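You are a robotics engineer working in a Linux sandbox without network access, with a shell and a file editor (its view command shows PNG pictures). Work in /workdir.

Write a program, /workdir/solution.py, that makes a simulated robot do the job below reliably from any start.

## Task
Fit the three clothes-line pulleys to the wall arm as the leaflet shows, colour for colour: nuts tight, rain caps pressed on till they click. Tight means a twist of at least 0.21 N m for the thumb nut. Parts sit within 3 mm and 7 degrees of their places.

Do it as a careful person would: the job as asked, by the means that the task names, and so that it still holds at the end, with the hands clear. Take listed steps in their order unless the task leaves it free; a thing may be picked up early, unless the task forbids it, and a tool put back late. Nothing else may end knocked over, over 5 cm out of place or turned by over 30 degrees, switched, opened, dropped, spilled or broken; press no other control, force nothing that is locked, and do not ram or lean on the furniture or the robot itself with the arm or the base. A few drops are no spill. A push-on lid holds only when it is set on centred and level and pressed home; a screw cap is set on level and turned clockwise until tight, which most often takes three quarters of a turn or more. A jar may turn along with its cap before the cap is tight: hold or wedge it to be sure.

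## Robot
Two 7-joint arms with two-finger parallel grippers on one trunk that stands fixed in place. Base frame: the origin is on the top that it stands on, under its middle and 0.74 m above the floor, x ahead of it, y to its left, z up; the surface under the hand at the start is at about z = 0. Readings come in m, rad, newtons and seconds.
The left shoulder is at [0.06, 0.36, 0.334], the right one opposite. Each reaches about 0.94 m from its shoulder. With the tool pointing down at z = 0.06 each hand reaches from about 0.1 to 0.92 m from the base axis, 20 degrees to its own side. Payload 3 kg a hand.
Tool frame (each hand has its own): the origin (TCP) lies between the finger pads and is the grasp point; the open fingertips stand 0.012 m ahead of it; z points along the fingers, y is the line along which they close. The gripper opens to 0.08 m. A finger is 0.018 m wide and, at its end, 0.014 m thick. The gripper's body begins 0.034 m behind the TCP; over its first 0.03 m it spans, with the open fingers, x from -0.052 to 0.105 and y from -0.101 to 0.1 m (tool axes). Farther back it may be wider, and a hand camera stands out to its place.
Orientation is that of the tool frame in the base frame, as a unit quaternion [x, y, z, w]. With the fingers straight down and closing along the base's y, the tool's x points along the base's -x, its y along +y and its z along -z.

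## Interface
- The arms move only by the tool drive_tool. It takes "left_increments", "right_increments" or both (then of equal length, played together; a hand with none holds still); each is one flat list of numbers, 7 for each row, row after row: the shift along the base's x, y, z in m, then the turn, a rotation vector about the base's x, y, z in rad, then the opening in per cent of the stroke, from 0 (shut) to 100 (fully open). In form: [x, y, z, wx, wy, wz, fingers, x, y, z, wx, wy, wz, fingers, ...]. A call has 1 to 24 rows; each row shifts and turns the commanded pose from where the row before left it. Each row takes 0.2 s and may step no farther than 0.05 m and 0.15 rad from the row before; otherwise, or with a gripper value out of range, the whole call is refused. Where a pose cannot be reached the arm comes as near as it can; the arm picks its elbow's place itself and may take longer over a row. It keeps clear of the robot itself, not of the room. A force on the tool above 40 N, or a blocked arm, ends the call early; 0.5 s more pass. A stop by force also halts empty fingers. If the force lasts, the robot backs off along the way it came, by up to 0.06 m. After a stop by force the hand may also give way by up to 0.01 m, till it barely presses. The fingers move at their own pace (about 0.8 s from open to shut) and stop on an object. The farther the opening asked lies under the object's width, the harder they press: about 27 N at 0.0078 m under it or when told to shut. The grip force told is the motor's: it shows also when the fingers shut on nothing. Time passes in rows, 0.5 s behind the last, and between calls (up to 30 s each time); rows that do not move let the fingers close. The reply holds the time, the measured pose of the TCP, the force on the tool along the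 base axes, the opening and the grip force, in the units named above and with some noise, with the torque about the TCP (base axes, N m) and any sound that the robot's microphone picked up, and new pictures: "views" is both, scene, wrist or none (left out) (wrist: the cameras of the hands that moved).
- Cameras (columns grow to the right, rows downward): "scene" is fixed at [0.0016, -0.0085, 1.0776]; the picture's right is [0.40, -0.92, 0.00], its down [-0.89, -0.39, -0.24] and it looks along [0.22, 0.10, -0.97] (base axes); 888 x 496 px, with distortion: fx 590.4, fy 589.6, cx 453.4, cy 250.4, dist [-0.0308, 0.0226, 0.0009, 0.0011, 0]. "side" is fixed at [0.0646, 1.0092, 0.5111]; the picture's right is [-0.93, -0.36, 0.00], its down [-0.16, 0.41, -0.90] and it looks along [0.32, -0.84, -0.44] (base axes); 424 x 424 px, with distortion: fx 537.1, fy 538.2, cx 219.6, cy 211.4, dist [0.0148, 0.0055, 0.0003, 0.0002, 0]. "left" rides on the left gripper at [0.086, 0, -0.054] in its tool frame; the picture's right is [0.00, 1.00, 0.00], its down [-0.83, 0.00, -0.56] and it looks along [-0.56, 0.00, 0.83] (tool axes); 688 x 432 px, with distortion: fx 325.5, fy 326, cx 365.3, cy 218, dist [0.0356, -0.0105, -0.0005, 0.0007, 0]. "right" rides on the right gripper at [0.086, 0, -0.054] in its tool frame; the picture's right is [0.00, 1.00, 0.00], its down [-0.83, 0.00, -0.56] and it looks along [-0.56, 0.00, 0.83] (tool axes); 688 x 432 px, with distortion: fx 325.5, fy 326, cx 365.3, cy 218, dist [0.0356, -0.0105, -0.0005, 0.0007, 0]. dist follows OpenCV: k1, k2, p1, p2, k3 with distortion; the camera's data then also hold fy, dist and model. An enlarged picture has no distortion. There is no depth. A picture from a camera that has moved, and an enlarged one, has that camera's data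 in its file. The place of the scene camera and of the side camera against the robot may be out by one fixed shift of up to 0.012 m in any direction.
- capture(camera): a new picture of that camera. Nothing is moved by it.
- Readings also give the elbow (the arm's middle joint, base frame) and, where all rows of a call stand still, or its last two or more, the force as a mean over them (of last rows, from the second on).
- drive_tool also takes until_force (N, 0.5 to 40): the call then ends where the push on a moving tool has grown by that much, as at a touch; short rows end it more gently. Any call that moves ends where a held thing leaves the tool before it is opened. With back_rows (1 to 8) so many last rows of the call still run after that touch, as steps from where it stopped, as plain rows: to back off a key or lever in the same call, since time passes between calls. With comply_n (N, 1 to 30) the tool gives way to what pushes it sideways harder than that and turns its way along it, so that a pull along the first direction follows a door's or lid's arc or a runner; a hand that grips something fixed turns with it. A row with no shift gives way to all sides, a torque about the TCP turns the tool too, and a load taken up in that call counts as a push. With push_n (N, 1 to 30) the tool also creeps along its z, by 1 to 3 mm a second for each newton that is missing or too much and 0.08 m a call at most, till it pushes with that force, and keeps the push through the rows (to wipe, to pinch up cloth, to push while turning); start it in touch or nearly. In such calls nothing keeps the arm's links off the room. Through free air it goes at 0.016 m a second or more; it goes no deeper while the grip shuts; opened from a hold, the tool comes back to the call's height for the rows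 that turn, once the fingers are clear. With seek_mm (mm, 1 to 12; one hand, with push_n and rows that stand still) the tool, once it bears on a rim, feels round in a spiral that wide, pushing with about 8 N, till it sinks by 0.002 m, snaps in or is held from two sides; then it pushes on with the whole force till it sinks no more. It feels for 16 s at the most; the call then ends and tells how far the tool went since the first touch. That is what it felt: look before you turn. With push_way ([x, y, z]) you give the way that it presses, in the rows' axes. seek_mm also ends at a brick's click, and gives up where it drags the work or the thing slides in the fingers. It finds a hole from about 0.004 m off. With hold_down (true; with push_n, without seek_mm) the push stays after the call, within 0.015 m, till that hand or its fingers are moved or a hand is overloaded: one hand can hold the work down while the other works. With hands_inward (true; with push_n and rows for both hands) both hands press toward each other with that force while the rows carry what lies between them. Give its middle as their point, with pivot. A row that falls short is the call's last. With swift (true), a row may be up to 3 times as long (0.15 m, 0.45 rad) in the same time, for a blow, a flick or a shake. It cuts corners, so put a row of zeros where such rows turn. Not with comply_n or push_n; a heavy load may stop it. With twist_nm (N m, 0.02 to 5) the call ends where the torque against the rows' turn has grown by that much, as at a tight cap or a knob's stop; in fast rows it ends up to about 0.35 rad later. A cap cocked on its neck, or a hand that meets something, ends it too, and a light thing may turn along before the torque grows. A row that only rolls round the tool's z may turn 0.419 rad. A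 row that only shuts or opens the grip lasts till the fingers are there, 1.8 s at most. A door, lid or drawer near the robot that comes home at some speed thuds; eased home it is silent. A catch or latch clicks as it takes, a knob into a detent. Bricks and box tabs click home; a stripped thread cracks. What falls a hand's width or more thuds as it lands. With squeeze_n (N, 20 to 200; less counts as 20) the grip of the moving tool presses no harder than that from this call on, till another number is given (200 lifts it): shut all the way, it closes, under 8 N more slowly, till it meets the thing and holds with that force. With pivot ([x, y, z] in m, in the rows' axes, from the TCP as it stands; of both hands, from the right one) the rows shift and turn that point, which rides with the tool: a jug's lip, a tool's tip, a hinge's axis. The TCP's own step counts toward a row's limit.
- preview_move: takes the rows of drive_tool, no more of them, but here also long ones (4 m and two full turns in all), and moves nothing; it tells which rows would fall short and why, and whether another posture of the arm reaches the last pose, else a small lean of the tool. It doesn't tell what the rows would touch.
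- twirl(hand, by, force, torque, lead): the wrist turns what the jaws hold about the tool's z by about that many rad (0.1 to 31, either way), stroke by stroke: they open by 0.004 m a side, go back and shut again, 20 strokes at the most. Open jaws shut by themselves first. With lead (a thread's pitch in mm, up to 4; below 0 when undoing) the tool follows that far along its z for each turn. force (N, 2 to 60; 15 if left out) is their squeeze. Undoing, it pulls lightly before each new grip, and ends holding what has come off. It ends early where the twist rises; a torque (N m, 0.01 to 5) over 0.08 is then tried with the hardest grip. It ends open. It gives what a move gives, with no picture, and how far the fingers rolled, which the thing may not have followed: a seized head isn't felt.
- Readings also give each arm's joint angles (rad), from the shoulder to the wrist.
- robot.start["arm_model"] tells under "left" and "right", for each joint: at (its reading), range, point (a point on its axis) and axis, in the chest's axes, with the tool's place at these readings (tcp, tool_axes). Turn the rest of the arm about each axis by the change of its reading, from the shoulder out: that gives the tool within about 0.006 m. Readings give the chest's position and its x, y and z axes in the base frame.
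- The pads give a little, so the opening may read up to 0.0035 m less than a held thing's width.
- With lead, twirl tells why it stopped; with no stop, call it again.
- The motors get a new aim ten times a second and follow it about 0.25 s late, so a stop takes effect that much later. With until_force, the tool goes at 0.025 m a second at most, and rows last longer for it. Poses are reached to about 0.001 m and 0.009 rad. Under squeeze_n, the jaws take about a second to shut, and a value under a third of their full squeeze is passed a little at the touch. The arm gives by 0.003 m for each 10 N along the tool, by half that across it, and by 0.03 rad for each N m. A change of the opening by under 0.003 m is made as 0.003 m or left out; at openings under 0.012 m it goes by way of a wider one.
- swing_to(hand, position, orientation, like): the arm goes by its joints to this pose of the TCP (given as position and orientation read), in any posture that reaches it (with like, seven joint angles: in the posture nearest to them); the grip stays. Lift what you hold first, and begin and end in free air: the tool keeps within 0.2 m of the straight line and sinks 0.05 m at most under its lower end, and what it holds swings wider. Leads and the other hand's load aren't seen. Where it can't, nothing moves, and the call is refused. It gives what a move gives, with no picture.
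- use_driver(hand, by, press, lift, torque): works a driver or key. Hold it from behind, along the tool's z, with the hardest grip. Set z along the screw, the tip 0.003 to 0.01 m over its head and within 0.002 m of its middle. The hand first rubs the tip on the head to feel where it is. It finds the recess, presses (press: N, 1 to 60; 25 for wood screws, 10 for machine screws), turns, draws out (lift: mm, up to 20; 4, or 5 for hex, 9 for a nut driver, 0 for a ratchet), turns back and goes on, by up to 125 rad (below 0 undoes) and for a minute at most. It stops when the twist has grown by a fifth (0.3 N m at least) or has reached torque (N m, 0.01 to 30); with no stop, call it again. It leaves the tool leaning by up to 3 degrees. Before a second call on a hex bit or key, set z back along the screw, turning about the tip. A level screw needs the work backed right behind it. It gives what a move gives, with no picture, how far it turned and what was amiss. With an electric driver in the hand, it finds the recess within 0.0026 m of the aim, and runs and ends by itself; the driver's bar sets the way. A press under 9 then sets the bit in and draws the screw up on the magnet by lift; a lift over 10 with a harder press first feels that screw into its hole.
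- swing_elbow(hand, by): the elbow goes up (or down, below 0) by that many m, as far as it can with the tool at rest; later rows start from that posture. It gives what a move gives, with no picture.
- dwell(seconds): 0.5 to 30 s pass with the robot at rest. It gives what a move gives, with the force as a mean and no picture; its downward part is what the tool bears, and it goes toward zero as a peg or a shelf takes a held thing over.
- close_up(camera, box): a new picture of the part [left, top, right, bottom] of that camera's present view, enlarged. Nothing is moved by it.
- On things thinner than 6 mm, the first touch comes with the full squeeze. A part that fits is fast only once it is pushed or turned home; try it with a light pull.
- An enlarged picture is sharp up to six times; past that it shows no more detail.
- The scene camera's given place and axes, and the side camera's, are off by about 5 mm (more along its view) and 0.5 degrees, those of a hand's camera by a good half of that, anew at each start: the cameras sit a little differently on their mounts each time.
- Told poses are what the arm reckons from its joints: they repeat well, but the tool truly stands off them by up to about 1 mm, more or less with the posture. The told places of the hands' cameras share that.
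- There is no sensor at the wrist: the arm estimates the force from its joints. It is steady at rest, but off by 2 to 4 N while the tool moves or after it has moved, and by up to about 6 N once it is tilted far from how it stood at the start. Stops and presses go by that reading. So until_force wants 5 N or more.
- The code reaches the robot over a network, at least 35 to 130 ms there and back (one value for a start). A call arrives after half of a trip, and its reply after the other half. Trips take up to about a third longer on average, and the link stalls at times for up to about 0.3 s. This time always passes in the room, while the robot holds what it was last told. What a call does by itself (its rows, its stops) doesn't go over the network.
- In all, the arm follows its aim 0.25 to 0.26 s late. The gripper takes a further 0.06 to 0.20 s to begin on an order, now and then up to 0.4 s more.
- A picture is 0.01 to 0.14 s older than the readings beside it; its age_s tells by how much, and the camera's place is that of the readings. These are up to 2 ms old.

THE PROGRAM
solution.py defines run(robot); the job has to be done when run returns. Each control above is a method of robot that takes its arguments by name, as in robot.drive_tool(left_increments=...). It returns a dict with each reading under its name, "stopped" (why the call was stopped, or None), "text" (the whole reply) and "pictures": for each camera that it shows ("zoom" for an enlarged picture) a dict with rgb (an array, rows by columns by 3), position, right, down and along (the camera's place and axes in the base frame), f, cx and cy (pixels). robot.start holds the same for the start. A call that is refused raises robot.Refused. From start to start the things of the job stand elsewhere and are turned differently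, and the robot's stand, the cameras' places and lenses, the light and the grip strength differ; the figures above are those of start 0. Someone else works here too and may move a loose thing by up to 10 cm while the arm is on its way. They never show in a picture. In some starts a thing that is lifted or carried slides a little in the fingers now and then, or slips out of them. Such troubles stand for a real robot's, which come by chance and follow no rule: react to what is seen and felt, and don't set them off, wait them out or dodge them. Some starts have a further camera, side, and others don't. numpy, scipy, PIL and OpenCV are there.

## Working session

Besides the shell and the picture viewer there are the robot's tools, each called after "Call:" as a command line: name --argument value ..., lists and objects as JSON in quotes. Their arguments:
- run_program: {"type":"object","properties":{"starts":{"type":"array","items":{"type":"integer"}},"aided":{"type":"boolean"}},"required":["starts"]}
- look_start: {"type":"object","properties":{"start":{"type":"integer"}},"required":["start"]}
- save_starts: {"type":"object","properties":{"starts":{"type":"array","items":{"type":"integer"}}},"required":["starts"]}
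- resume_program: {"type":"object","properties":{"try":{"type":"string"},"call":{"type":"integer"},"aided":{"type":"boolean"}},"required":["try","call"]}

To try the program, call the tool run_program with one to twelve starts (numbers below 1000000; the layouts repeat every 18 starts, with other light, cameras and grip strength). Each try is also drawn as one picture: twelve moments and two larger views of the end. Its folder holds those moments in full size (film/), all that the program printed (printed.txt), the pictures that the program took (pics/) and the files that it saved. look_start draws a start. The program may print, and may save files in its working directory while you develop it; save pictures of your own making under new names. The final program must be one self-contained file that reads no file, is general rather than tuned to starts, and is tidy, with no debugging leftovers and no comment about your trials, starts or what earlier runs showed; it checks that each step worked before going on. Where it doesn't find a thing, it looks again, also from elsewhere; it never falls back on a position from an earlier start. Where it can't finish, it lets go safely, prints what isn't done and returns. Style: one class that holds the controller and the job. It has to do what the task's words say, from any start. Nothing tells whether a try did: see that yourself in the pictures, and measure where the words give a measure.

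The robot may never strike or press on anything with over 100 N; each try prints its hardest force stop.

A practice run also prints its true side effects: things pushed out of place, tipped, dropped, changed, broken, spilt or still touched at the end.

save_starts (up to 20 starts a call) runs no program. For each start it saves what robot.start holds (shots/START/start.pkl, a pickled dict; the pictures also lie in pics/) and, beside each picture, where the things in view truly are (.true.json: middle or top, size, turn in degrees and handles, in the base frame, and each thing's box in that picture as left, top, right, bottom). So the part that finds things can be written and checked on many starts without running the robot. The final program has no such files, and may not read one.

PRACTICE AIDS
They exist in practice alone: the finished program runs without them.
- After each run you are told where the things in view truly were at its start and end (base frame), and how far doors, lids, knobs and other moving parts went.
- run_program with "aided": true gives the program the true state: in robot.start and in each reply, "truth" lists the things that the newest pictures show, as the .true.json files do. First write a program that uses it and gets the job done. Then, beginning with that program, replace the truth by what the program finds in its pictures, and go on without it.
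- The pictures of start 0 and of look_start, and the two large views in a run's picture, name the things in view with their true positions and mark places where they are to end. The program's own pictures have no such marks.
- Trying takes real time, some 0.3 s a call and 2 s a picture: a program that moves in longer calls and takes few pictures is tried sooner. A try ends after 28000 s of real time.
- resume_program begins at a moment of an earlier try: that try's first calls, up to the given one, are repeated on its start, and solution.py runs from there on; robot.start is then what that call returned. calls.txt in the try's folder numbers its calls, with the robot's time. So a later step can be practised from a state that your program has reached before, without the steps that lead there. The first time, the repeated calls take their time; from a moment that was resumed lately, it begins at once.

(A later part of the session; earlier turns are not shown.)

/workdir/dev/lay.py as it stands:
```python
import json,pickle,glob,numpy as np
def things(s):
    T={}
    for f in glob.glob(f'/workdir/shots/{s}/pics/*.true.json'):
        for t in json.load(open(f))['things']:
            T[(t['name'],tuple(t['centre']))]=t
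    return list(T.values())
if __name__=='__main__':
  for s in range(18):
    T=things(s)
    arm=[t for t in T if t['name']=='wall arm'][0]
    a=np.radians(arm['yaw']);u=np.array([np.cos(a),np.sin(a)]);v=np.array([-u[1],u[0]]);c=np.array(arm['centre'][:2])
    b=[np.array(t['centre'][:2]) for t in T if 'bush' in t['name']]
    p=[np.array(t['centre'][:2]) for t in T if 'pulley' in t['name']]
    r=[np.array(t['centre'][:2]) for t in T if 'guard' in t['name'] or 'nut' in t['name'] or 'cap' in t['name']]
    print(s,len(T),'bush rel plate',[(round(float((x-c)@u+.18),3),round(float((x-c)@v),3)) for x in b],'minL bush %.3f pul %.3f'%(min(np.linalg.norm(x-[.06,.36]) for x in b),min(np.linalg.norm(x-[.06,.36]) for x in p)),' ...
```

```bash
cd /workdir; cat src/a_core.py
```

```text
import functools
import itertools
from types import SimpleNamespace as Bag

import cv2
import numpy as np
from scipy.spatial.transform import Rotation

MM = 0.001
UP = np.array([0.0, 0.0, 1.0])


# ---------------------------------------------------------------- geometry

def unit(v):
    return v / (np.linalg.norm(v, axis=-1, keepdims=True) + 1e-12)


def wrap(angle, period=2 * np.pi):
    return (angle + period / 2) % period - period / 2


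def spin(axis, angle):
    """Rotation matrices about the x (0), y (1) or z (2) axis; angle may be an array."""
    angle = np.asarray(angle, float)
    i, j = (axis + 1) % 3, (axis + 2) % 3
    m = np.zeros(angle.shape + (3, 3))
    m[..., axis, axis] = 1
    m[..., i, i] = m[..., j, j] = np.cos(angle)
    m[..., j, i] = np.sin(angle)
    m[..., i, j] = -np.sin(angle)
    return m


def frame(position=(0, 0, 0), axes=np.eye(3)):
    pose = np.eye(4)
    pose[:3, :3], pose[:3, 3] = axes, position
    return pose


def flat(x, y, z=0.0, yaw=0.0):
    return frame((x, y, z), spin(2, yaw))


def invert(pose):
    return frame(-pose[:3, :3].T @ pose[:3, 3], pose[:3, :3].T)


def carry(pose, points):
    return np.asarray(points) @ pose[:3, :3].T + pose[:3, 3]


def shifted(pose, by):
    return frame(pose[:3, 3] + by, pose[:3, :3])


def levelled(pose, z=0.0):
    return flat(pose[0, 3], pose[1, 3], z, yaw_of(pose))


def rotvec(axes):
    return Rotation.from_matrix(axes).as_rotvec()


def turned(vector):
    return Rotation.from_rotvec(vector).as_matrix()


def yaw_of(pose):
    return np.arctan2(pose[1, 0], pose[0, 0])


def tilt_of(pose):
    return np.arccos(np.clip(pose[2, 2], -1, 1))


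def apart(a, b, length, angle):
    """Whether two poses differ by more than a length or an angle."""
    return np.linalg.norm(a[:3, 3] - b[:3, 3]) > length or np.linalg.norm(rotvec(a[:3, :3] @ b[:3, :3].T)) > angle


def straight(start, goal, step, turn=0.1):
    """Poses on the straight way from start to goal."""
    way, twist = goal[:3, 3] - start[:3, 3], rotvec(goal[:3, :3] @ start[:3, :3].T)
    count = int(max(np.linalg.norm(way) / step, np.linalg.norm(twist) / turn)) + 1
    return [frame(start[:3, 3] + t * way, turned(t * twist) @ start[:3, :3]) for t in np.arange(1, count + 1) / count]


# ---------------------------------------------------------------- shapes

def make_shape(rings=(), lines=(), walls=(), boxes=(), step=1.5):
    """A model, given in mm: circles (x, radius, z) and lines (a, b[, step]) that show as
    edges, and the upright cylinders (x, radius, z0, z1) and boxes (low, high) it is made of."""
    points, tangents = [np.zeros((0, 3))], [np.zeros((0, 3))]
    for x, radius, z in rings:
        a = np.linspace(0, 2 * np.pi, int(np.clip(2 * np.pi * radius / step, 14, 64)), endpoint=False)
        points.append(np.c_[x + radius * np.cos(a), radius * np.sin(a), z + 0 * a])
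        tangents.append(np.c_[-np.sin(a), np.cos(a), 0 * a])
    for a, b, *own in lines:
        a, b = np.array(a, float), np.array(b, float)
        length = np.linalg.norm(b - a)
        count = max(2, int(length / (own[0] if own else step)))
        inset = min(1.5 / length, 0.35)
        points.append(a + np.linspace(inset, 1 - inset, count)[:, None] * (b - a))
        tangents.append(np.tile(unit(b - a), (count, 1)))
    return Bag(points=np.vstack(points) * MM, tangents=np.vstack(tangents),
               walls=np.reshape(walls, (-1, 4)) * MM, boxes=np.reshape(boxes, (-1, 2, 3)) * MM)


def rectangle(x0, x1, y0, y1, z, step=1.5):
    corners = [(x0, y0, z), (x1, y0, z), (x1, y1, z), (x0, y1, z)]
    return [(corners[i - 1], corners[i], step) for i in range(4)]


def join(pieces):
    """One shape made of upright (shape, x, z) pieces."""
    return Bag(points=np.vstack([s.points + (x, 0, z) for s, x, z in pieces]),
               tangents=np.vstack([s.tangents for s, _, _ in pieces]),
               walls=np.vstack([s.walls + (x, 0, z, z) for s, x, z in pieces]),
               boxes=np.vstack([s.boxes + (x, 0, z) for s, x, z in pieces]))


def outline(shape, eye):
    """Points and directions of the edges and silhouettes that a shape shows to an eye in its own frame."""
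    points, tangents = [shape.points], [shape.tangents]
    for x, radius, z0, z1 in shape.walls:
        away = np.array([eye[0] - x, eye[1]])
        reach = np.linalg.norm(away)
        if z1 - z0 < 6 * MM or reach < 2.5 * radius:
            continue
        z = np.arange(z0 + 1.5 * MM, z1 - 1.4 * MM, max(1.5 * MM, (z1 - z0) / 14))
        for side in (-1, 1):
            a = np.arctan2(away[1], away[0]) + side * np.arccos(radius / reach)
            points.append(np.c_[0 * z + x + radius * np.cos(a), 0 * z + radius * np.sin(a), z])
            tangents.append(np.tile(UP, (len(z), 1)))
    points, tangents = np.vstack(points), np.vstack(tangents)
    keep = ~blocked(shape, points, eye, -0.15 * MM)
    return points[keep], tangents[keep]


def distance(shape, points):
    """Signed distance from points in a shape's frame to its body."""
    best = np.full(points.shape[:-1], 1.0)
    outside = [np.stack([np.hypot(points[..., 0] - x, points[..., 1]) - radius,
                         np.abs(points[..., 2] - (z0 + z1) / 2) - (z1 - z0) / 2], -1)
               for x, radius, z0, z1 in shape.walls]
    outside += [np.abs(points - (low + high) / 2) - (high - low) / 2 for low, high in shape.boxes]
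    for d in outside:
        best = np.minimum(best, np.linalg.norm(np.maximum(d, 0), axis=-1) + np.minimum(d.max(-1), 0))
    return best


def skin(shape, step=5 * MM):
    """Points all over a shape's surface."""
    def spread(low, high):
        return np.linspace(low, high, int((high - low) / step) + 2)

    points = [np.stack(np.meshgrid(*map(spread, low, high)), -1).reshape(-1, 3) for low, high in shape.boxes]
    for x, radius, z0, z1 in shape.walls:
        for r, z in itertools.product(spread(0, radius), spread(z0, z1)):
            points.append(spin(2, spread(0, 2 * np.pi * r) / max(r, 1e-6)) @ (r, 0, z) + (x, 0, 0))
    points = np.vstack(points)
    return points[distance(shape, points) > -1e-5]


def blocked(shape, points, eye, grow):
    """Which points (in a shape's frame) the shape, grown by that much, hides from the eye."""
    way = eye - points
    way = np.where(np.abs(way) < 1e-9, 1e-9, way)
    hit = np.zeros(len(points), bool)
    for low, high in shape.boxes:
        a, b = (low - grow - points) / way, (high + grow - points) / way
        hit |= np.maximum(np.minimum(a, b).max(1), 0) < np.minimum(np.maximum(a, b).min(1), 1)
    for x, radius, z0, z1 in shape.walls:
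        p = points[:, :2] - (x, 0)
        square = (way[:, :2] ** 2).sum(1)
        middle = -(p * way[:, :2]).sum(1) / square
        half = np.sqrt(np.maximum(middle ** 2 - ((p ** 2).sum(1) - (radius + grow) ** 2) / square, 0))
        a, b = (z0 - grow - points[:, 2]) / way[:, 2], (z1 + grow - points[:, 2]) / way[:, 2]
        hit |= (np.max([np.minimum(a, b), middle - half, 0 * a], 0)
                < np.min([np.maximum(a, b), middle + half, 0 * a + 1], 0))
    return hit


FINGER_EDGES = [((6.2, 0.5, 12.2), (9.2, 9.6, 9.8)), ((8.4, 14.35, 10.3), (8.7, 14.4, -5.3)),
                ((8.95, 8.15, -5.25), (-8.9, 8.1, -5.35)), ((-8.8, 0.3, -4.9), (-8.95, 8.5, -5.05)),
                ((-9.15, 0.13, -4.95), (-9.05, 0.04, 1.45)), ((8.75, 0.2, -4.95), (9.0, 8.3, -5.15)),
                ((9.0, 15.55, -5.55), (9.75, 21.25, -15.2)), ((8.85, 8.0, -5.45), (10.2, 16.9, -20.9)),
                ((-9.15, 8.15, -5.65), (-9.7, 12.4, -13.1))]
FINGER_BOXES = [((-9, -0.5, -5.5), (9, 14.5, 12)), ((-10, 8, -13), (10, 20, -5)),
                ((-10.5, 12, -22), (10.5, 25, -13)), ((-10.5, 13, -34), (10.5, 27, -22))]


@functools.lru_cache(None)
def finger_shapes(gap):
    """The fingers at an opening: their edges as the hand's camera sees them, and their bodies."""
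    def both(pairs):
        return [[(x, side * (y + gap / MM / 2), z) for x, y, z in pair] for pair in pairs for side in (-1, 1)]
    return make_shape(lines=both(FINGER_EDGES), step=1.0), make_shape(boxes=np.sort(both(FINGER_BOXES), 1))


# ---------------------------------------------------------------- pictures

def make_view(picture, mount=np.eye(4), screens=()):
    """An undistorted picture with its camera, corrected by mount, and the (shape, pose) pairs
    that hide things in it."""
    u, _, vt = np.linalg.svd(np.array([picture["right"], picture["down"], picture["along"]]).T)
    lens = np.array([[picture["f"], 0, picture["cx"]], [0, picture.get("fy", picture["f"]), picture["cy"]], [0, 0, 1]])
    rgb = np.ascontiguousarray(picture["rgb"])
    if "dist" in picture:
        maps = cv2.initUndistortRectifyMap(lens, np.array(picture["dist"]), None, lens, rgb.shape[1::-1], cv2.CV_32FC1)
        rgb = cv2.remap(rgb, *maps, cv2.INTER_CUBIC, borderMode=cv2.BORDER_REPLICATE)
    return Bag(rgb=rgb, tone=cv2.GaussianBlur(np.sqrt(rgb.astype(np.float32) + 8) * 16, (0, 0), 0.7),
               pose=frame(picture["position"], u @ vt) @ mount, lens=lens, screens=list(screens), fields={})


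def project(view, points):
    rays = (np.asarray(points) - view.pose[:3, 3]) @ view.pose[:3, :3] @ view.lens.T
    return rays[..., :2] / np.maximum(rays[..., 2:], 1e-3)


def pixels_per_metre(view, points):
    return view.lens[0, 0] / np.linalg.norm(points - view.pose[:3, 3], axis=-1)


def sample(image, pixels):
    pixels = np.asarray(pixels, np.float32)
    return cv2.remap(image, pixels[..., 0], pixels[..., 1], cv2.INTER_LINEAR, borderMode=cv2.BORDER_REPLICATE)


def in_sight(view, points, others=()):
    pixels = project(view, points)
    seen = np.all((pixels > 3) & (pixels < np.array(view.rgb.shape[1::-1]) - 4), 1)
    for shape, pose in [*view.screens, *others]:
        back = invert(pose)
        seen &= ~blocked(shape, carry(back, points), carry(back, view.pose[:3, 3]), 0.6 * MM)
    return seen


def visible_outline(view, shape, pose, others=()):
    points, tangents = outline(shape, carry(invert(pose), view.pose[:3, 3]))
    keep = in_sight(view, carry(pose, points), others)
    return points[keep], tangents[keep]


def find_edges(view, points, tangents, reach):
    """Looks across each model edge, up to reach (m) away, for an edge in the picture that runs
    the same way. Gives its pixel, the normal, the pixels to a metre there and its strength."""
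    pixels = project(view, points)
    along = unit(project(view, points + tangents * 1e-4) - pixels)
    normals = along[:, ::-1] * (-1, 1)
    scale = pixels_per_metre(view, points)
    width = max(1.5, reach * np.median(scale))
    offsets = np.arange(-np.ceil(width) - 1, np.ceil(width) + 1.1, 0.5)
    spread = max(1.0, 0.5 * MM * np.median(scale))
    lanes = [sample(view.tone, (pixels + k * spread * along)[:, None] + offsets[:, None] * normals[:, None])
             for k in (-1, -0.5, 0, 0.5, 1)]
    profile = np.mean(lanes, 0)
    slope = np.linalg.norm(profile[:, 2:] - profile[:, :-2], axis=2)
    aside = np.linalg.norm(lanes[-1] - lanes[0], axis=2)[:, 2:-2] / (2 * spread)
    offsets, middle = offsets[2:-2], slope[:, 1:-1]
    peaks = (middle >= slope[:, 2:]) & (middle > slope[:, :-2]) & (aside < 0.6 * middle)
    merit = peaks * np.sqrt(middle) * np.exp(-0.5 * (offsets / width) ** 2)
    rows, best = np.arange(len(points)), merit.argmax(1)
    a, b, c = (slope[rows, best + k] for k in range(3))
    offset = offsets[best] + np.clip(0.25 * (a - c) / np.minimum(a - 2 * b + c, -1e-6), -0.5, 0.5)
    return pixels + offset[:, None] * normals, normals, scale, b * (merit.max(1) > 0)


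def fit(shape, pose, views, freedom, reaches, others=()):
    """Moves a shape from pose till its edges lie on those in the views. freedom is how far it may
    be off, along and about its own axes. Gives the pose and the share of its edges that were found,
    taken in the direction where it is least."""
    change, freedom = np.zeros(6), np.array(freedom, float)

    def at(change):
        return pose @ frame(change[:3], turned(change[3:]))

    for reach in reaches:
        marks = []
        for view in views:
            now = at(change)
            points, tangents = visible_outline(view, shape, now, others)
            if len(points):
                marks.append((view, points, *find_edges(view, carry(now, points), tangents @ now[:3, :3].T, reach)))
        if sum(len(mark[1]) for mark in marks) < 12:
            return pose, 0.0
        scale = np.concatenate([mark[4] for mark in marks])
        strength = np.concatenate([mark[5] for mark in marks])
        noise = np.hypot(0.25, 0.06 * MM * scale)

        def misses(change):
            now = at(change)
            return np.concatenate([((project(view, carry(now, points)) - found) * normals).sum(1)
                                   for view, points, found, normals, _, _ in marks])

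        miss = misses(change)
        slopes = np.array([(misses(change + step) - miss) / 1e-5 for step in np.eye(6) * 1e-5]).T
        step = np.zeros(6)
        for share_of_reach in (0.6, 0.4, 0.25, 0.15, 0.1):
            width = np.maximum(share_of_reach * reach * scale, 1.5 * noise)
            weight = np.clip(strength / 6 - 0.3, 0, 1) / (1 + ((miss + slopes @ step) / width) ** 2) ** 2 / width ** 2
            step = -np.linalg.solve(slopes.T @ (slopes * weight[:, None]) + np.diag(freedom ** -2),
                                    slopes.T @ (weight * miss) + change / freedom ** 2)
        change = change + step
    met = (np.abs(miss + slopes @ step) < 2.5 * noise) & (strength > 2.5)
    facing = (np.vstack([mark[3] for mark in marks]) @ spin(2, np.arange(6) * np.pi / 6)[:, 0, :2].T) ** 2
    return at(change), (met @ facing / (facing.sum(0) + 0.5)).min()


def edge_field(view, blur):
    """Twice the direction of each pixel's edge as a vector: near 1 long at a clear edge, else short."""
    if blur not in view.fields:
        gx, gy = (cv2.Sobel(view.tone, cv2.CV_32F, dx, 1 - dx, scale=0.125) for dx in (1, 0))
        xx, yy, xy = (gx * gx).sum(2), (gy * gy).sum(2), (gx * gy).sum(2)
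        size = np.sqrt(xx + yy)
        crest = np.clip((size - cv2.GaussianBlur(size, (0, 0), 2.0)) / (0.25 * size + 0.7), 0, 1)
        field = np.dstack([xx - yy, 2 * xy]) * (crest / (xx + yy + 6.0))[..., None]
        view.fields[blur] = cv2.GaussianBlur(field, (0, 0), blur) * np.float32(max(1.0, blur))
    return view.fields[blur]


def lattice(half, step):
    axes = [np.arange(-int(h / step), int(h / step) + 1) * step for h in half]
    return np.stack(np.meshgrid(*axes, indexing="ij"), -1).reshape(-1, len(half))


def match(view, field, points, tangents, shifts):
    """How well edges of the picture run along the model's, for each shift of the model."""
    t = unit(project(view, points + tangents * 1e-4) - project(view, points))
    wanted = np.float32([t[:, 1] ** 2 - t[:, 0] ** 2, -2 * t[:, 0] * t[:, 1]])
    into = view.pose[:3, :3] @ view.lens.T
    rays, moves = np.float32((points - view.pose[:3, 3]) @ into).T, np.float32(shifts @ into).T[..., None]
    scores = []
    for i in range(0, len(shifts), 2000):
        u, v, depth = (moves[k, i:i + 2000] + rays[k] for k in range(3))
        depth = np.maximum(depth, np.float32(1e-3))
        found = cv2.remap(field, u / depth, v / depth, cv2.INTER_LINEAR)
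        scores.append(np.maximum(found[..., 0] * wanted[0] + found[..., 1] * wanted[1], 0).mean(1))
    return np.concatenate(scores)


def search(shape, poses, view, half, step, others=(), keep=4):
    """Tries the poses at shifts of up to half along the base axes, and gives the best few
    that lie apart."""
    shifts = lattice(half, step)
    field = edge_field(view, max(0.7, round(0.45 * step * pixels_per_metre(view, poses[0][:3, 3]), 1)))
    places, scores, turns = [], [], []
    for pose in poses:
        eye = carry(invert(pose), view.pose[:3, 3])
        points, tangents = visible_outline(view, shape, pose, others) if max(half) < 0.03 else outline(shape, eye)
        if len(points) < 10:
            continue
        order = np.argsort(np.arange(len(points)) * 0.618034 % 1)
        points, tangents, tried = carry(pose, points[order]), tangents[order] @ pose[:3, :3].T, shifts
        if len(shifts) > 1500:
            tried = shifts[np.argpartition(-match(view, field, points[:28], tangents[:28], shifts), 700)[:700]]
        scores.append(match(view, field, points[:130], tangents[:130], tried))
        places.append(tried + pose[:3, 3])
        turns += [pose[:3, :3]] * len(tried)
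    if not turns:
        return []
    places, scores, best = np.vstack(places), np.concatenate(scores), []
    for _ in range(keep):
        i = scores.argmax()
        if scores[i] > 0:
            best.append(frame(places[i], turns[i]))
            scores[np.linalg.norm(places - places[i], axis=1) < max(2.1 * step, max(half) / 20)] = 0
    return best


def candidates(shape, poses, views, half, step, freedom, others=(), keep=4):
    """A coarse search in the first view, then a fine fit in all. Gives (pose, share) pairs, the best first."""
    reaches = [r for r in (5 * MM, 3 * MM, 2 * MM) if r < 1.6 * step] + [1.2 * MM, 0.7 * MM, 0.4 * MM, 0.3 * MM]
    found = [fit(shape, start, views, freedom, reaches, others) for start in search(shape, poses, views[0], half, step, others, keep)]
    if step > 2.5 * MM:
        found = [max(rough, locate(shape, [rough[0]], views, (1.5 * step, 1.5 * step, 0), MM, freedom, others, 2), key=share_of)
                 for rough in found]
    return sorted(found + [(poses[0], 0.0)], key=share_of, reverse=True)


def locate(*args, **options):
    return candidates(*args, **options)[0]


def share_of(found):
    return found[1]
```

```bash
cd /workdir; cat src/b_models.py src/c_arms.py; cat dev/hook.py; cat dev/rp.py dev/plan2.py
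```

```text
# ---------------------------------------------------------------- the things of the job (mm)

STUDS = np.array([-100, 0, 100])
BEAM_TOP, STUD_TOP, TRAY_FLOOR = 14 * MM, 68.3 * MM, 4 * MM
WALL_ARM = make_shape(
    rings=[(x, 3, 68.3) for x in STUDS],
    lines=[edge for x in STUDS for s in (-33.5, 33.5) for edge in rectangle(x + s - 2.25, x + s + 2.25, -7.65, 7.65, 14, 2)]
    + [((-195, y, 14), (155, y, 14), 7) for y in (-20, 20)] + [((155, -20, 14), (155, 20, 14), 4)]
    + rectangle(-205, -200, -60, 60, 60, 6),
    walls=[(x, 4, 14, 67.3) for x in STUDS],
    boxes=[((-200, -20, 0), (155, 20, 14)), ((-205, -60, 0), (-200, 60, 60)),
           *[((-200, -2, 14), (-200 + 11 * k, 2, 64 - 10 * k)) for k in (1, 2, 3, 4)]])
TRAY = make_shape(
    lines=[((-128, y, 14), (128, y, 14), 8) for y in (-93.5, -90, 90, 93.5)]
    + [((x, -77, 14), (x, 77, 14), 6) for x in (-144.5, -141, 141, 144.5)],
    boxes=[((x - 3, -93.5, 0), (x + 3, 93.5, 14)) for x in (-141.5, 141.5)]
    + [((-144.5, y - 3, 0), (144.5, y + 3, 14)) for y in (-90.5, 90.5)])
BUSH = make_shape(rings=[(0, 13, 0), (0, 13, 4), (0, 6.8, 24), (0, 4.25, 24)], walls=[(0, 13, 0, 4), (0, 7.5, 4, 23.2), (0, 6.8, 23, 24)])
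PULLEY = make_shape(rings=[(0, 29, 0), (0, 29, 18), (0, 9, 18)], walls=[(0, 29, z, z + 4.5) for z in (0, 4.5, 9, 13.5)])
GUARD = make_shape(
    rings=[(0, 4.65, 32)],
    lines=rectangle(-34.75, 34.75, -11.95, 11.95, 32, 2) + [((-32, y, 29), (32, y, 29), 4) for y in (-12, 12)]
    + [((x, y, 5.5), (x, y, 29), 3) for x in (-35, -32, 32, 35) for y in (-12, 12)]
    + [((x, -7, 0), (x, 7, 0), 3) for x in (-35, -32, 32, 35)],
    boxes=[((-35, -12, 29), (35, 12, 32))] + [((x - 1.5, -w, z), (x + 1.5, w, 32)) for x in (-33.5, 33.5) for w, z in ((12, 5.5), (7, 0))])
NUT_CORNERS = 15 * spin(2, np.radians(np.arange(15, 400, 30)))[:, :2, 0]
NUT = make_shape(rings=[(0, 5, 14)], lines=[((*a, z), (*b, z), 2) for a, b in zip(NUT_CORNERS, NUT_CORNERS[1:]) for z in (4, 14)],
                 walls=[(0, 14.55, 4, 9), (0, 14.55, 9, 14), (0, 9, 0, 4)])
CAP = make_shape(rings=[(0, 8, 0), (0, 8, 14)], walls=[(0, 8, 0, 14), (0, 5.5, 14, 15.8), (0, 3, 15, 17)])


class Kind(Bag):
    __eq__, __hash__ = object.__eq__, object.__hash__


def make_kind(name, shape, width, grip, seat, lowered, period, mouth=0):
    """A kind of part: its width between the fingers, how far above its foot it is gripped, where its
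    foot is when it is home and how low the fingers take it, the turn (degrees) that leaves it
    looking the same, and how far above its foot its hole begins."""
    return Kind(name=name, shape=shape, skin=skin(shape), width=width * MM, grip=grip * MM, seat=seat * MM,
               lowered=lowered * MM, period=np.radians(period), mouth=mouth * MM)


BUSH = make_kind("axle bush", BUSH, width=15, grip=19.5, seat=14, lowered=14, period=15)
PULLEY = make_kind("pulley", PULLEY, width=58, grip=10, seat=18, lowered=26, period=15)
GUARD = make_kind("line guard", GUARD, width=70, grip=27, seat=9, lowered=9, period=180, mouth=29)
NUT = make_kind("thumb nut", NUT, width=29, grip=10.5, seat=41, lowered=48, period=30)
CAP = make_kind("rain cap", CAP, width=16, grip=11.5, seat=59.5, lowered=59.5, period=15)
STEPS = [BUSH, PULLEY, GUARD, NUT, CAP]
PITCH = 1.25 * MM
WALL_ARM_SKIN, TRAY_SKIN, TRAY_HALF = skin(WALL_ARM), skin(TRAY), (0.141, 0.09)
SHEET_CORNERS = [(0, -212, 1), (0, 212, 1), (152, 212, 264), (152, -212, 264)]
LEAFLET = make_shape(lines=[(SHEET_CORNERS[i - 1], SHEET_CORNERS[i], 8) for i in range(4)])
COLOURS = ("red", "green", "blue")


def on_sheet(across, up):
    """Points on the leaflet, in its frame, from mm across it and up its slope."""
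    return np.stack(np.broadcast_arrays(up * 0.5, across, up * 0.866 + 1), -1) * MM


PLAN_PANEL = on_sheet(np.arange(-208, -96, 0.4), np.arange(25, 110, 0.4)[:, None])
SHEET_SKIN = on_sheet(np.linspace(-215, 215, 30), np.linspace(0, 308, 22)[:, None]).reshape(-1, 3)


def colour_of(view, kind, pose):
    """A pulley's colour, from its upper face; other parts are all alike."""
    if kind is not PULLEY:
        return None
    face = carry(pose, spin(2, np.arange(24) * np.pi / 12) @ (0.019, 0, 0.018))
    pixels = project(view, face[in_sight(view, face)] if in_sight(view, face).any() else face)
    return COLOURS[np.median(sample(view.rgb, pixels[None])[0], 0).argmax()]


def read_plan(view, leaflet):
    """The pulleys' colours, from the wall plate on, in the leaflet's view from above; None if unclear."""
    panel = cv2.GaussianBlur(sample(view.rgb, project(view, carry(leaflet, PLAN_PANEL))).astype(np.float32), (0, 0), 1) + 1
    panel /= cv2.blur(cv2.morphologyEx(panel, cv2.MORPH_CLOSE, np.ones((61, 15))), (15, 15))
    ink = cv2.morphologyEx(np.uint8(panel.min(2) < 0.75), cv2.MORPH_CLOSE, np.ones((21, 1)))
    ink = cv2.morphologyEx(ink, cv2.MORPH_OPEN, np.ones((11, 11)))
    count, labels, stats, _ = cv2.connectedComponentsWithStats(ink)
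    if count < 2:
        return None
    drawing = 1 + stats[1:, cv2.CC_STAT_AREA].argmax()
    left, _, width, height, _ = stats[drawing]
    places = []
    for channel in range(3):
        lead = (panel[..., channel] - np.delete(panel, channel, 2).max(2)) * (labels == drawing)
        columns = np.nonzero(lead > max(0.04, 0.6 * lead.max()))[1]
        if len(columns) < 20:
            return None
        places.append((np.median(columns) - left) / width)
    spacing = np.diff(np.sort(places))
    if width < 3 * height or spacing.min() < 0.18 or spacing.max() > 0.38:
        return None
    towards_tip = np.sign(np.mean(places) - 0.5)  # the pulleys sit nearer to the tip than to the plate
    return [COLOURS[i] for i in np.argsort(towards_tip * np.array(places))]


# ---------------------------------------------------------------- the arms

SIDE = {"left": 1, "right": -1}
SHOULDER = {hand: np.array([0.06, 0.36 * side, 0.334]) for hand, side in SIDE.items()}
JOINT_LOW = np.array([-1.728, 0.105, -1.5, -0.576, -3.648])  # joints 2, 4, 5, 6 and 7
JOINT_HIGH = np.array([1.728, 3.037, 1.5, 3.124, 2.077])
PAD = np.array([0, 0, 3.5 * MM])
CAMERA = frame((0.086, 0, -0.054), np.array([[0, 1, 0], [-0.8262, 0, -0.5633], [-0.5633, 0, 0.8262]]).T)
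HAND = make_shape(boxes=[((-20, -103, -62), (20, 103, -34)), ((-31, -106, -125), (31, 103, -62)),
                         ((-54, -18, -85), (-20, 18, -45)), ((20, -7, -100), (82, 7, -65)),
                         ((78, -22, -85), (102, 22, -48)), ((102, -22, -80), (111, 22, -58)),
                         ((-48, -90, -265), (48, 90, -108))])
HAND_CORNERS = np.array([corner for box in HAND.boxes for corner in itertools.product(*box.T)])
TRUNK = np.vstack([skin(make_shape(walls=[(0, radius, 0, 400)]), 0.02) + (x, y, 0)
                   for x, y, radius in [(0.06, 0.36, 65), (0.06, -0.36, 65), (0, 0, 40)]])
OPEN = 0.08
CLEAR_HEIGHT = 0.115  # the fingers and what they hold pass over all things of the job


def hand_pose(position, yaw, lean):
    """The fingers point down and close along a level line. At yaw 0 that is the base's y and the
    camera is toward -x; a lean above 0 points the fingers toward the camera's side."""
    return frame(position, spin(2, yaw) @ spin(1, lean) @ np.diag([-1.0, 1, -1]))


def pose_at(point, tool_point, yaw, lean):
    """The hand's pose that has a point of the tool at a point of the room."""
    return hand_pose(point, yaw, lean) @ frame(-np.asarray(tool_point))


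def raised(pose, z=CLEAR_HEIGHT):
    return shifted(pose, UP * max(0, z - pose[2, 3]))


def to_polar(hand, pose):
    """Bearing and distance from the shoulder, height, yaw against the bearing, and lean."""
    x, y, _ = pose[:3, 3] - SHOULDER[hand]
    bearing, yaw = np.arctan2(y, x), np.arctan2(-pose[0, 1], pose[1, 1])
    along = spin(2, -yaw) @ pose[:3, 2]
    middle = -0.8 * SIDE[hand]
    return np.array([bearing, np.hypot(x, y), pose[2, 3], wrap(yaw - bearing - middle) + middle,
                     np.arctan2(-along[0], -along[2])])


def from_polar(hand, polar):
    bearing, radius, z, yaw, lean = polar
    x, y = SHOULDER[hand][:2] + radius * np.array([np.cos(bearing), np.sin(bearing)])
    return hand_pose((x, y, z), yaw + bearing, lean)


def polar_path(hand, start, goal):
    """Poses on a way that swings round the shoulder and never winds the wrist past its limits."""
    a, b = to_polar(hand, start), to_polar(hand, goal)
    d = b - a
    count = int(max(np.linalg.norm([d[0] * max(a[1], b[1]), d[1], d[2]]) / 0.035, np.hypot(d[0] + d[3], d[4]) / 0.12)) + 1
    return [from_polar(hand, a + t * d) for t in np.arange(1, count + 1) / count]


def clearance(pose, gap, cloud):
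    """The least distance of the hand and its fingers from the table and from a cloud of points."""
    lowest = carry(pose, HAND_CORNERS)[:, 2].min()
    away = np.linalg.norm(cloud - pose[:3, 3], axis=1)
    body, fingers = (carry(invert(pose), cloud[near]) for near in ((away < 0.34) & (cloud[:, 2] > lowest - 0.03), away < 0.09))
    return min(lowest - TRAY_FLOOR - 2 * MM, distance(HAND, body).min(initial=0.03) - MM,
               distance(finger_shapes(gap)[1], fingers).min(initial=0.03))


def strain(hand, pose, gap, cloud):
    """How awkward it is to come down to a pose; inf where it can't be done."""
    room = min(joint_room(hand, pose), joint_room(hand, raised(pose)))
    if room < 0.045:
        return np.inf
    free = clearance(pose, gap, cloud)
    if free < 0.5 * MM:
        return np.inf
    return 0.04 / (room - 0.03) + 2.5 * MM / free + 0.06 * to_polar(hand, pose)[3] ** 2


def easiest(hand, poses, gap, cloud):
    return min(((strain(hand, pose, gap, cloud), pose) for pose in poses), key=lambda option: option[0])


def joint_room(hand, pose):
    """How far (rad) the joints stay from their limits at a pose, in the best posture with the elbow up."""
    mirror = np.diag([1.0, -SIDE[hand], 1])
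    q7 = np.linspace(JOINT_LOW[4], JOINT_HIGH[4], 160)
    link6 = mirror @ pose[:3, :3] @ mirror @ spin(2, -q7)
    back = SHOULDER["right"] - mirror @ pose[:3, 3] + link6 @ (-0.088, 0, 0.207)
    upper, fore = np.hypot(0.0825, 0.316), np.hypot(0.0825, 0.384)
    cosine = ((back ** 2).sum(1) - upper ** 2 - fore ** 2) / (2 * upper * fore)
    q4 = np.arccos(np.clip(cosine, -1, 1)) + np.arctan2(0.0825, 0.316) + np.arctan2(0.0825, 0.384)
    a = spin(1, -q4) @ (-0.0825, 0, -0.316) + (0.0825, 0, -0.384)
    b = np.einsum("nji,nj->ni", link6, back)
    q5 = np.arcsin(np.clip(-b[:, 1] / a[:, 0], -1, 1))
    q6 = wrap(np.arctan2(a[:, 0] * np.cos(q5), a[:, 2]) - np.arctan2(b[:, 0], b[:, 2]) - 1.3) + 1.3
    link3 = link6 @ spin(1, -q6) @ spin(2, -q5) @ spin(1, -q4)
    joints = np.c_[np.arccos(np.clip(link3[:, 2, 2], -1, 1)), q4, q5, q6, q7]
    room = np.minimum(np.minimum(joints - JOINT_LOW, JOINT_HIGH - joints).min(1), 4 * (0.97 - cosine))
    elbow_up = (np.abs(link3[:, 2, 1]) < 0.45) & ((link3[:, :, 1] * np.cross(back, UP)).sum(1) > 0)
    return np.where(elbow_up, room, -1).max()


# ======== dev hook (not part of the final program) ========
import pickle as _pk, time as _tm, traceback as _tb
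np.set_printoptions(precision=2, suppress=True, linewidth=200)
_LOG = []; _T0 = _tm.time()
_SELF = []
def _log(*a):
    if _LOG: print(*a, file=_LOG[0]); _LOG[0].flush()
def _p6(T): return np.r_[T[:3, 3] * 1000, np.degrees(rotvec(T[:3, :3]))].round(1)
def _fmt(x):
    if isinstance(x, np.ndarray) and x.shape == (4, 4): return str(_p6(x))
    if isinstance(x, Kind): return x.name
    if isinstance(x, Bag) and hasattr(x, 'grasp'): return 'plan(%s %s %s stud %d polar %s)' % (x.hand, x.part.kind.name, x.part.colour, x.stud, (to_polar(x.hand, x.grasp) * [57.3, 1000, 1000, 57.3, 57.3]).round())
    if isinstance(x, Bag): return '.'
    if isinstance(x, (list, tuple)): return '(' + ', '.join(map(_fmt, x[:6])) + ')'
    if isinstance(x, float): return '%.4f' % x
    return str(x)[:90]
class _Proxy:
    def __init__(s, r):
        s.r = r; s.start = r.start; s.Refused = r.Refused; s.n = 0; s.k = 0; s.truth = None
        s.f = None if 'replay' in type(r).__dict__ else open('rec.pkl', 'wb'); s.save('start', {}, r.start)
    def save(s, name, kw, rep):
        if s.f:
            d = dict(rep); d['pictures'] = {k: {a: (b if a != 'rgb' else cv2.imencode('.jpg', b, [1, 97, cv2.IMWRITE_JPEG_SAMPLING_FACTOR, cv2.IMWRITE_JPEG_SAMPLING_FACTOR_444])[1] if False else None) for a, b in v.items()} for k, v in rep.get('pictures', {}).items()}
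            _pk.dump((s.n, name, kw, d), s.f); s.f.flush()
    def __getattr__(s, name):
        def call(**kw):
            try: rep = getattr(s.r, name)(**kw)
            except s.Refused as e:
                s.n += 1; _log('   #%d REFUSED' % s.n, name, e); raise
            s.n += 1; s.save(name, kw, rep)
            s.k += len(rep.get('pictures', {}))
            if rep.get('truth'): s.truth = rep['truth']
            if name == 'drive_tool':
                h = 'left' if 'left_increments' in kw else 'right'; inc = np.reshape(kw[h + '_increments'], (-1, 7))
                _log('   #%d t%.0f %s n%d d%s w%.2f g%.0f' % (s.n, rep['time'], h[0], len(inc), (inc[:, :3].sum(0) * 1000).round(1), inc[:, 5].sum(), inc[-1, 6]), {k: v for k, v in kw.items() if 'incr' not in k} or '',
                     '->', (np.array(rep[h + '_position']) * 1000).round(1), 'F', rep[h + '_contact_force'], 'Tz', rep[h + '_wrist_torque'][2], 'gap %.1f' % (rep[h + '_finger_gap'] * 1000), rep[h + '_gripper_force'],
                     (rep['stopped'] or '')[:110], [l for l in rep['text'].splitlines() if l.startswith('heard')] or '')
            elif name == 'preview_move': _log('   #%d preview' % s.n, rep['text'][:200])
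            else: _log('   #%d' % s.n, name, kw.get('box', ''), 'P%d' % s.k, (rep.get('stopped') or '')[:200])
            return rep
        return call
def _wrap(name):
    f = getattr(PulleyFitter, name)
    def g(self, *a, **k):
        if name in ('choose', 'make_fast') and _LF: _pk.dump(dict({a: b for a, b in self.__dict__.items() if a not in ('robot', 'readings', 'loose', 'stacks') and not callable(b)}, readings={a: b for a, b in self.readings.items() if a != 'pictures'}, loose=[dict(p.__dict__, kind=STEPS.index(p.kind)) for p in self.loose], stacks=[[(STEPS.index(k), z) for k, z in s] for s in self.stacks], lens={h: (v.rgb.shape, v.lens) for h, v in self.lens.items()}), open('state_%d.pkl' % _PX[0].n, 'wb'))
        _log('>', name, _fmt(a), '[%.0f/%.0f]' % (_tm.time() - _T0, _tm.process_time())); r = f(self, *a, **k)
        if r is not None: _log('<', name, _fmt(r))
        if name == 'scan': _log('  loose', [(p.kind.name.split()[-1], p.colour or '', *(p.pose[:3, 3] * 1000).round().astype(int).tolist(), int(np.degrees(tilt_of(p.pose)))) for p in self.loose])
        return r
    setattr(PulleyFitter, name, g)
for _n in dir(PulleyFitter):
    if _n in 'find_arm read_leaflet calibrate scan choose pick put line_up measure_held height_on_stud press screw_down make_fast search_for do_step let_go restage tighten twist_held'.split(): _wrap(_n)
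_locate0 = locate
def locate(shape, poses, views, half, step, *a, **k):
    r = _locate0(shape, poses, views, half, step, *a, **k)
    import sys
    who = sys._getframe(1).f_code.co_name
    if who != 'candidates':
        _log('     locate', who, _p6(r[0]), 'share %.2f' % r[1], 'L%d' % _dump(who, shape, poses, views, half, step, a, k, r))
    return r
_NL = [0]; _LF = []
def _dump(who, shape, poses, views, half, step, a, k, r):
    _NL[0] += 1
    if _LF:
        _pk.dump(dict(i=_NL[0], who=who, shape=shape, poses=poses, views=[dict(k=v.k, pose=v.pose, screens=v.screens, meta=v.meta) for v in views], half=half, step=step, a=a, kw=k, r=r, truth=_PX[0].truth, n=_PX[0].n), _LF[0]); _LF[0].flush()
    return _NL[0]
_PX = []
_make_view0 = make_view
def make_view(picture, *a):
    v = _make_view0(picture, *a); v.k = _PX[0].k if _PX else -1; v.meta = {a: b for a, b in picture.items() if a != 'rgb'}
    return v
_spot0 = PulleyFitter.spot_parts
def _spot(self, view, middle, half):
    _dump('spot_parts', None, middle, [view], half, 0, (), {}, None); return _spot0(self, view, middle, half)
PulleyFitter.spot_parts = _spot
def run(robot):
    _LOG[:] = [open(getattr(robot, 'logname', None) if 'replay' in type(robot).__dict__ else 'log.txt', 'w')]
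    p = _Proxy(robot); _PX[:] = [p]; _LF[:] = [open('loc.pkl', 'wb')]
    try:
        if 'STATE' in globals():
            f = PulleyFitter.__new__(PulleyFitter); d = _pk.load(open(STATE, 'rb')); f.__dict__.update(d); f.robot = p
            f.loose = [Bag(**dict(q, kind=STEPS[q['kind']])) for q in d['loose']]; f.stacks = [[(STEPS[k], z) for k, z in s] for s in d['stacks']]
            f.lens = {h: Bag(rgb=np.zeros(v[0], np.uint8), lens=v[1]) for h, v in d['lens'].items()}; f.survey = lambda: None; f.aim = d.get('aim', dict(f.tool))
        else: f = PulleyFitter(p)
        globals().get('experiment', PulleyFitter.run)(f)
    except Exception:
        _log(_tb.format_exc()); print(_tb.format_exc().splitlines()[-1][:200])
"""tools for recorded runs"""
import sys,pickle,glob,cv2,numpy as np,os
sys.path.insert(0,'/workdir/dev')
from pk import mont
for _f in ('a_core','b_models','c_arms','d_job'): exec(open(f'/workdir/src/{_f}.py').read())
np.set_printoptions(precision=2,suppress=True,linewidth=170)
def rdir(r): return r if os.path.isdir(r) else sorted(glob.glob(f'/workdir/runs/{r}'))[-1]
def picfiles(r): return [f for f in sorted(glob.glob(rdir(r)+'/pics/*.png'),key=lambda f:int(os.path.basename(f).split('_')[0])) if not os.path.basename(f).startswith('000_')]
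def pic(r,k): return np.ascontiguousarray(cv2.imread(picfiles(r)[k-1])[...,::-1])
def stream(f):
    f=open(f,'rb')
    while True:
        try: yield pickle.load(f)
        except Exception: return
def locs(r): return list(stream(rdir(r)+'/loc.pkl'))
def views(r,L):
    o=[]
    for w in L['views']:
        v=make_view(dict(w['meta'],rgb=pic(r,w['k'])));v.pose=w['pose'];v.screens=w['screens'];o.append(v)
    return o
def p6(T): return np.r_[T[:3,3]*1000,np.degrees(rotvec(T[:3,:3]))].round(1)
def bright(im): return np.uint8(255*(im/255)**.7)
def draw(v,shape,pose,im=None,col=(255,0,0),others=()):
    im=bright(v.rgb) if im is None else im
    P,_=visible_outline(v,shape,pose,others)
    if len(P):
      for u in project(v,carry(pose,P)): cv2.circle(im,tuple(int(a) for a in np.round(np.clip(u,-999,9999)*16)),12,col,-1,cv2.LINE_AA,4)
    return im
def others_of(L): return L['a'][1] if len(L['a'])>1 else L['kw'].get('others',())
if __name__=='__main__':
    r=sys.argv[1];ims=[];names=[];A=None
    for a in sys.argv[2:]:
        if a[0]=='P': ims.append(bright(pic(r,int(a[1:]))));names.append(a)
        elif a[0]=='L':
            A=A or {L['i']:L for L in locs(r)};L=A[int(a[1:])]
            for v in views(r,L): ims.append(draw(v,L['shape'],L['r'][0],others=others_of(L)));names.append('%s %s %.2f'%(a,L['who'],L['r'][1]))
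        else: r=a;A=None
    mont(ims,2,names=names,sc=1 if len(ims)<7 else .75)
import sys,time,pickle;sys.path.insert(0,'/workdir/dev')
from rp import *
from lay import things
class R:
    Refused=Exception
    def preview_move(s,**k): return {'text':'ok'}
def scene(s):
    r=R();r.start=pickle.load(open(f'/workdir/shots/{s}/start.pkl','rb'));f=PulleyFitter(r);T=things(s);f.park=lambda h:None;f.reaches=lambda h,p:True
    a=[t for t in T if t['name']=='wall arm'][0];f.arm=flat(*a['centre'][:2],0,np.radians(a['yaw']))@flat(.025,0);f.colours=['green','red','blue']
    f.leaflet=flat(a['centre'][0]+.17,a['centre'][1],0,0)
    for t in T:
        for k in STEPS:
            if k.name in t['name']: f.loose.append(Bag(kind=k,pose=flat(*t['centre'][:2],.004,np.radians(t['yaw'])),colour=t['name'].split()[0] if k is PULLEY else None,share=1))
    for k,o in((BUSH,.052),(NUT,0)):
        P=sorted([p.pose[:3,3] for p in f.loose if p.kind is k],key=lambda p:p[0]);d=P[-1]-P[0]
        f.trays.append(flat(*np.mean(P,0)[:2],0,np.arctan2(d[1],d[0]))@flat(0,o if k is BUSH else .007))
    return f
if __name__=='__main__':
  for s,kind,hand in ((5,BUSH,'left'),(10,BUSH,'left'),(13,BUSH,'left'),(14,BUSH,'left'),(11,GUARD,'right'),(14,GUARD,'right')):
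    f=scene(s);part=min([p for p in f.loose if p.kind is kind],key=lambda p:p.pose[0,3]);f.loose=[p for p in f.loose if p.kind is not kind or p is part];cloud=f.cloud()
    print(s,kind.name,p6(part.pose),'arm',p6(f.arm)[[0,1,5]],'polar',to_polar(hand,part.pose)[:2])
    for lean in np.radians([0,20,30,35,40,45,50,55,60]):
        grip=max(kind.grip,8.5*MM*np.cos(lean)+9*MM*abs(np.sin(lean))+1.5*MM);held=invert(pose_at(grip*UP,PAD,np.pi/2,lean));o=[]
        for t in turns(kind.period):
            p=part.pose@t@invert(held);room=min(joint_room(hand,p),joint_room(hand,raised(p)))
            if room>0.02:o.append('%d:%.2f/%.0f'%(np.degrees(to_polar(hand,p)[3]),room,1000*clearance(p,min(OPEN,kind.width+.012),cloud)))
        if o: print('  ',round(np.degrees(lean)),' '.join(o),'put',[round(f.plan_put(hand,kind,j,held,cloud)[0],1) for j in range(3)])
```

```bash
cd /workdir; for s in 37 41 43 45 49 50 53; do echo "== $s"; cat runs/027_start$s/printed.txt | cut -c1-200; wc -l runs/027_start$s/log.txt; done; ls runs/027_start37
```

```text
== 37
the wall arm is not where it was
the rain cap is not where it was
the rain cap is not where it was
the rain cap is not where it was
the rain cap is not where it was
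the rain cap is not where it was
the rain cap is not where it was
Not finished: no rain cap can be found and reached
1340 runs/027_start37/log.txt
== 41
Not finished: the wall arm is not where it was
625 runs/027_start41/log.txt
== 43
the line guard is not where it was
the line guard is not where it was
Not finished: no line guard can be found and reached
503 runs/027_start43/log.txt
== 45
the pulley is not where it was
the wall arm is not where it was
Not finished: the thumb nut is not between the fingers
799 runs/027_start45/log.txt
== 49
the left arm fell short
stopped in row 22 (left hand): the force on the tool passed its limit at 60 N (the readings are from after the stop) (hand on the other arm); the commanded pose is now the measured one
stopped in row 12 (left hand): the force on the tool passed its limit at 40 N (the readings are from after the stop) (hand on the other arm); the commanded pose is now the measured one
stopped in row 7 (right hand): the force on the tool passed its limit at 46 N (the readings are from after the stop) (hand on the other arm); the commanded pose is now the measured one
Not finished: stopped in row 4 (right hand): the force on the tool passed its limit at 40 N (the readings are from after the stop); the commanded pose is now the measured one
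368 runs/027_start49/log.txt
== 50
the pulley is not where it was
the left arm fell short
stopped in row 18 (left hand): the force on the tool passed its limit at 59 N (the readings are from after the stop) (hand on the other arm); the commanded pose is now the measured one
the pulley won't go onto its stud
the left arm fell short
Not finished: the left arm fell short
586 runs/027_start50/log.txt
== 53
the axle bush is not between the fingers
Not finished: no axle bush can be found and reached
205 runs/027_start53/log.txt
calls.txt
film
film.png
loc.pkl
log.txt
pics
printed.txt
rec.pkl
solution.py
state_102.pkl
state_113.pkl
state_126.pkl
state_160.pkl
state_175.pkl
state_186.pkl
state_202.pkl
state_205.pkl
state_219.pkl
state_222.pkl
state_237.pkl
state_240.pkl
state_254.pkl
state_30.pkl
state_309.pkl
state_337.pkl
state_406.pkl
state_424.pkl
state_45.pkl
state_48.pkl
state_511.pkl
state_526.pkl
state_536.pkl
state_550.pkl
state_565.pkl
state_575.pkl
state_596.pkl
state_605.pkl
state_62.pkl
state_624.pkl
state_633.pkl
state_65.pkl
state_652.pkl
state_661.pkl
state_680.pkl
state_689.pkl
state_708.pkl
state_717.pkl
state_736.pkl
state_745.pkl
state_764.pkl
state_79.pkl
state_89.pkl
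```

```bash
cd /workdir; grep -n -E "^[<>] (choose|pick|put|let_go|scan|make_fast|search_for)|force|fell|blocked" runs/027_start37/log.txt | grep -v "until_force" | cut -c1-220 | tail -40
```

```text
1192:< choose plan(left rain cap None stud 2 polar [-34. 395.  15.  34.  10.])
1193:> pick (plan(left rain cap None stud 2 polar [-34. 395.  15.  34.  10.])) [4343/186]
1197:> let_go (left) [4352/186]
1200:> scan (left, 0.3879, 0.1401) [4356/186]
1205:> choose (rain cap, (2)) [4366/189]
1206:> search_for (rain cap) [4366/189]
1207:> scan (left, 0.3200, 0.3300) [4366/189]
1212:> scan (left, 0.3200, 0.1200) [4377/191]
1217:> scan (left, 0.3200, 0.5200) [4389/194]
1222:> scan (right, 0.3200, -0.1700) [4404/197]
1228:> scan (right, 0.3200, -0.3300) [4421/200]
1233:> scan (right, 0.3200, 0.0000) [4433/203]
1238:> choose (rain cap, (2)) [4446/205]
1241:< choose plan(left rain cap None stud 2 polar [-34. 395.  15.  34.  10.])
1242:> pick (plan(left rain cap None stud 2 polar [-34. 395.  15.  34.  10.])) [4462/208]
1246:> let_go (left) [4470/208]
1249:> scan (left, 0.3876, 0.1404) [4475/208]
1254:> choose (rain cap, (2)) [4485/211]
1255:> search_for (rain cap) [4485/211]
1256:> scan (left, 0.3200, 0.3300) [4485/211]
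1261:> scan (left, 0.3200, 0.1200) [4497/213]
1266:> scan (left, 0.3200, 0.5200) [4510/216]
1271:> scan (right, 0.3200, -0.1700) [4523/219]
1277:> scan (right, 0.3200, -0.3300) [4540/222]
1282:> scan (right, 0.3200, 0.0000) [4553/225]
1287:> choose (rain cap, (2)) [4568/228]
1290:< choose plan(left rain cap None stud 2 polar [-34. 395.  15.  34.  10.])
1291:> pick (plan(left rain cap None stud 2 polar [-34. 395.  15.  34.  10.])) [4585/230]
1295:> let_go (left) [4592/230]
1298:> scan (left, 0.3877, 0.1404) [4598/230]
1303:> choose (rain cap, (2)) [4608/233]
1304:> search_for (rain cap) [4608/233]
1305:> scan (left, 0.3200, 0.3300) [4608/233]
1310:> scan (left, 0.3200, 0.1200) [4620/236]
1315:> scan (left, 0.3200, 0.5200) [4634/240]
1320:> scan (right, 0.3200, -0.1700) [4649/242]
1326:> scan (right, 0.3200, -0.3300) [4664/244]
1331:> scan (right, 0.3200, 0.0000) [4675/247]
1336:> choose (rain cap, (2)) [4688/250]
1337:> let_go (right) [4688/250]
```

```bash
cd /workdir; n=$(grep -n "^> let_go" runs/027_start37/log.txt | awk -F: '{print $1}' | tr '\n' ' '); echo $n; grep -n -E "^< choose" runs/027_start37/log.txt | cut -c1-120 | head -20;  grep -n -E "passed its limit" runs/027_start37/log.txt | cut -c1-300
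```

```text
77 114 151 201 251 344 397 435 472 510 643 767 901 948 980 1050 1099 1148 1197 1246 1295 1337
55:< choose plan(left axle bush None stud 0 polar [ 10. 363.  27. -10.  30.])
92:< choose plan(left axle bush None stud 1 polar [ 14. 272.  27.  31.  30.])
129:< choose plan(left axle bush None stud 2 polar [ 21. 185.  26.  24.  50.])
180:< choose plan(left pulley blue stud 2 polar [ 30. 305.  20.   0.  20.])
230:< choose plan(left pulley green stud 0 polar [ 23. 387.  20.   7.  20.])
323:< choose plan(left pulley red stud 1 polar [ 41. 231.  20. -11.  30.])
375:< choose plan(right line guard None stud 0 polar [ 33. 447.  34.  55.  -0.])
413:< choose plan(right line guard None stud 1 polar [ 42. 370.  34.  46.  -0.])
450:< choose plan(right line guard None stud 2 polar [ 55. 307.  34.  33.  10.])
489:< choose plan(right thumb nut None stud 0 polar [ 27. 409.  18.   1.  -0.])
586:< choose plan(right thumb nut None stud 1 polar [ 35. 331.  18.  -6.  -0.])
734:< choose plan(right thumb nut None stud 2 polar [ 47. 264.  20.  11.  20.])
879:< choose plan(right rain cap None stud 0 polar [ 20. 385.  19.  55.  -0.])
930:< choose plan(right rain cap None stud 1 polar [ 27. 302.  19.  48.  10.])
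958:< choose plan(right rain cap None stud 1 polar [ 38. 227.  20.  37.  35.])
1045:< choose plan(left rain cap None stud 2 polar [-34. 395.  15.  34.  10.])
1094:< choose plan(left rain cap None stud 2 polar [-34. 395.  15.  34.  10.])
1143:< choose plan(left rain cap None stud 2 polar [-34. 395.  15.  34.  10.])
1192:< choose plan(left rain cap None stud 2 polar [-34. 395.  15.  34.  10.])
1241:< choose plan(left rain cap None stud 2 polar [-34. 395.  15.  34.  10.])
217:   #109 t199 l n9 d[ 0.   0.  -6.4] w0.00 g30 {'until_force': 35} -> [337.   37.2  48.2] F [-0.5, 1.7, 1.4] Tz 0.24 gap 24.0 0.1 stopped in row 7 (left hand): the force on the tool passed its limit at 59 N (the readings are from after the  
618:   #325 t609 r n14 d[  0.    0.  -25.8] w0.00 g0 {'until_force': 9} -> [340.9 133.6  81.8] F [0.3, 0.6, 1.1] Tz -0.02 gap 29.3 24.3 stopped in row 4 (right hand): the force on the tool passed its limit at 40 N (the readings are from after the 
```

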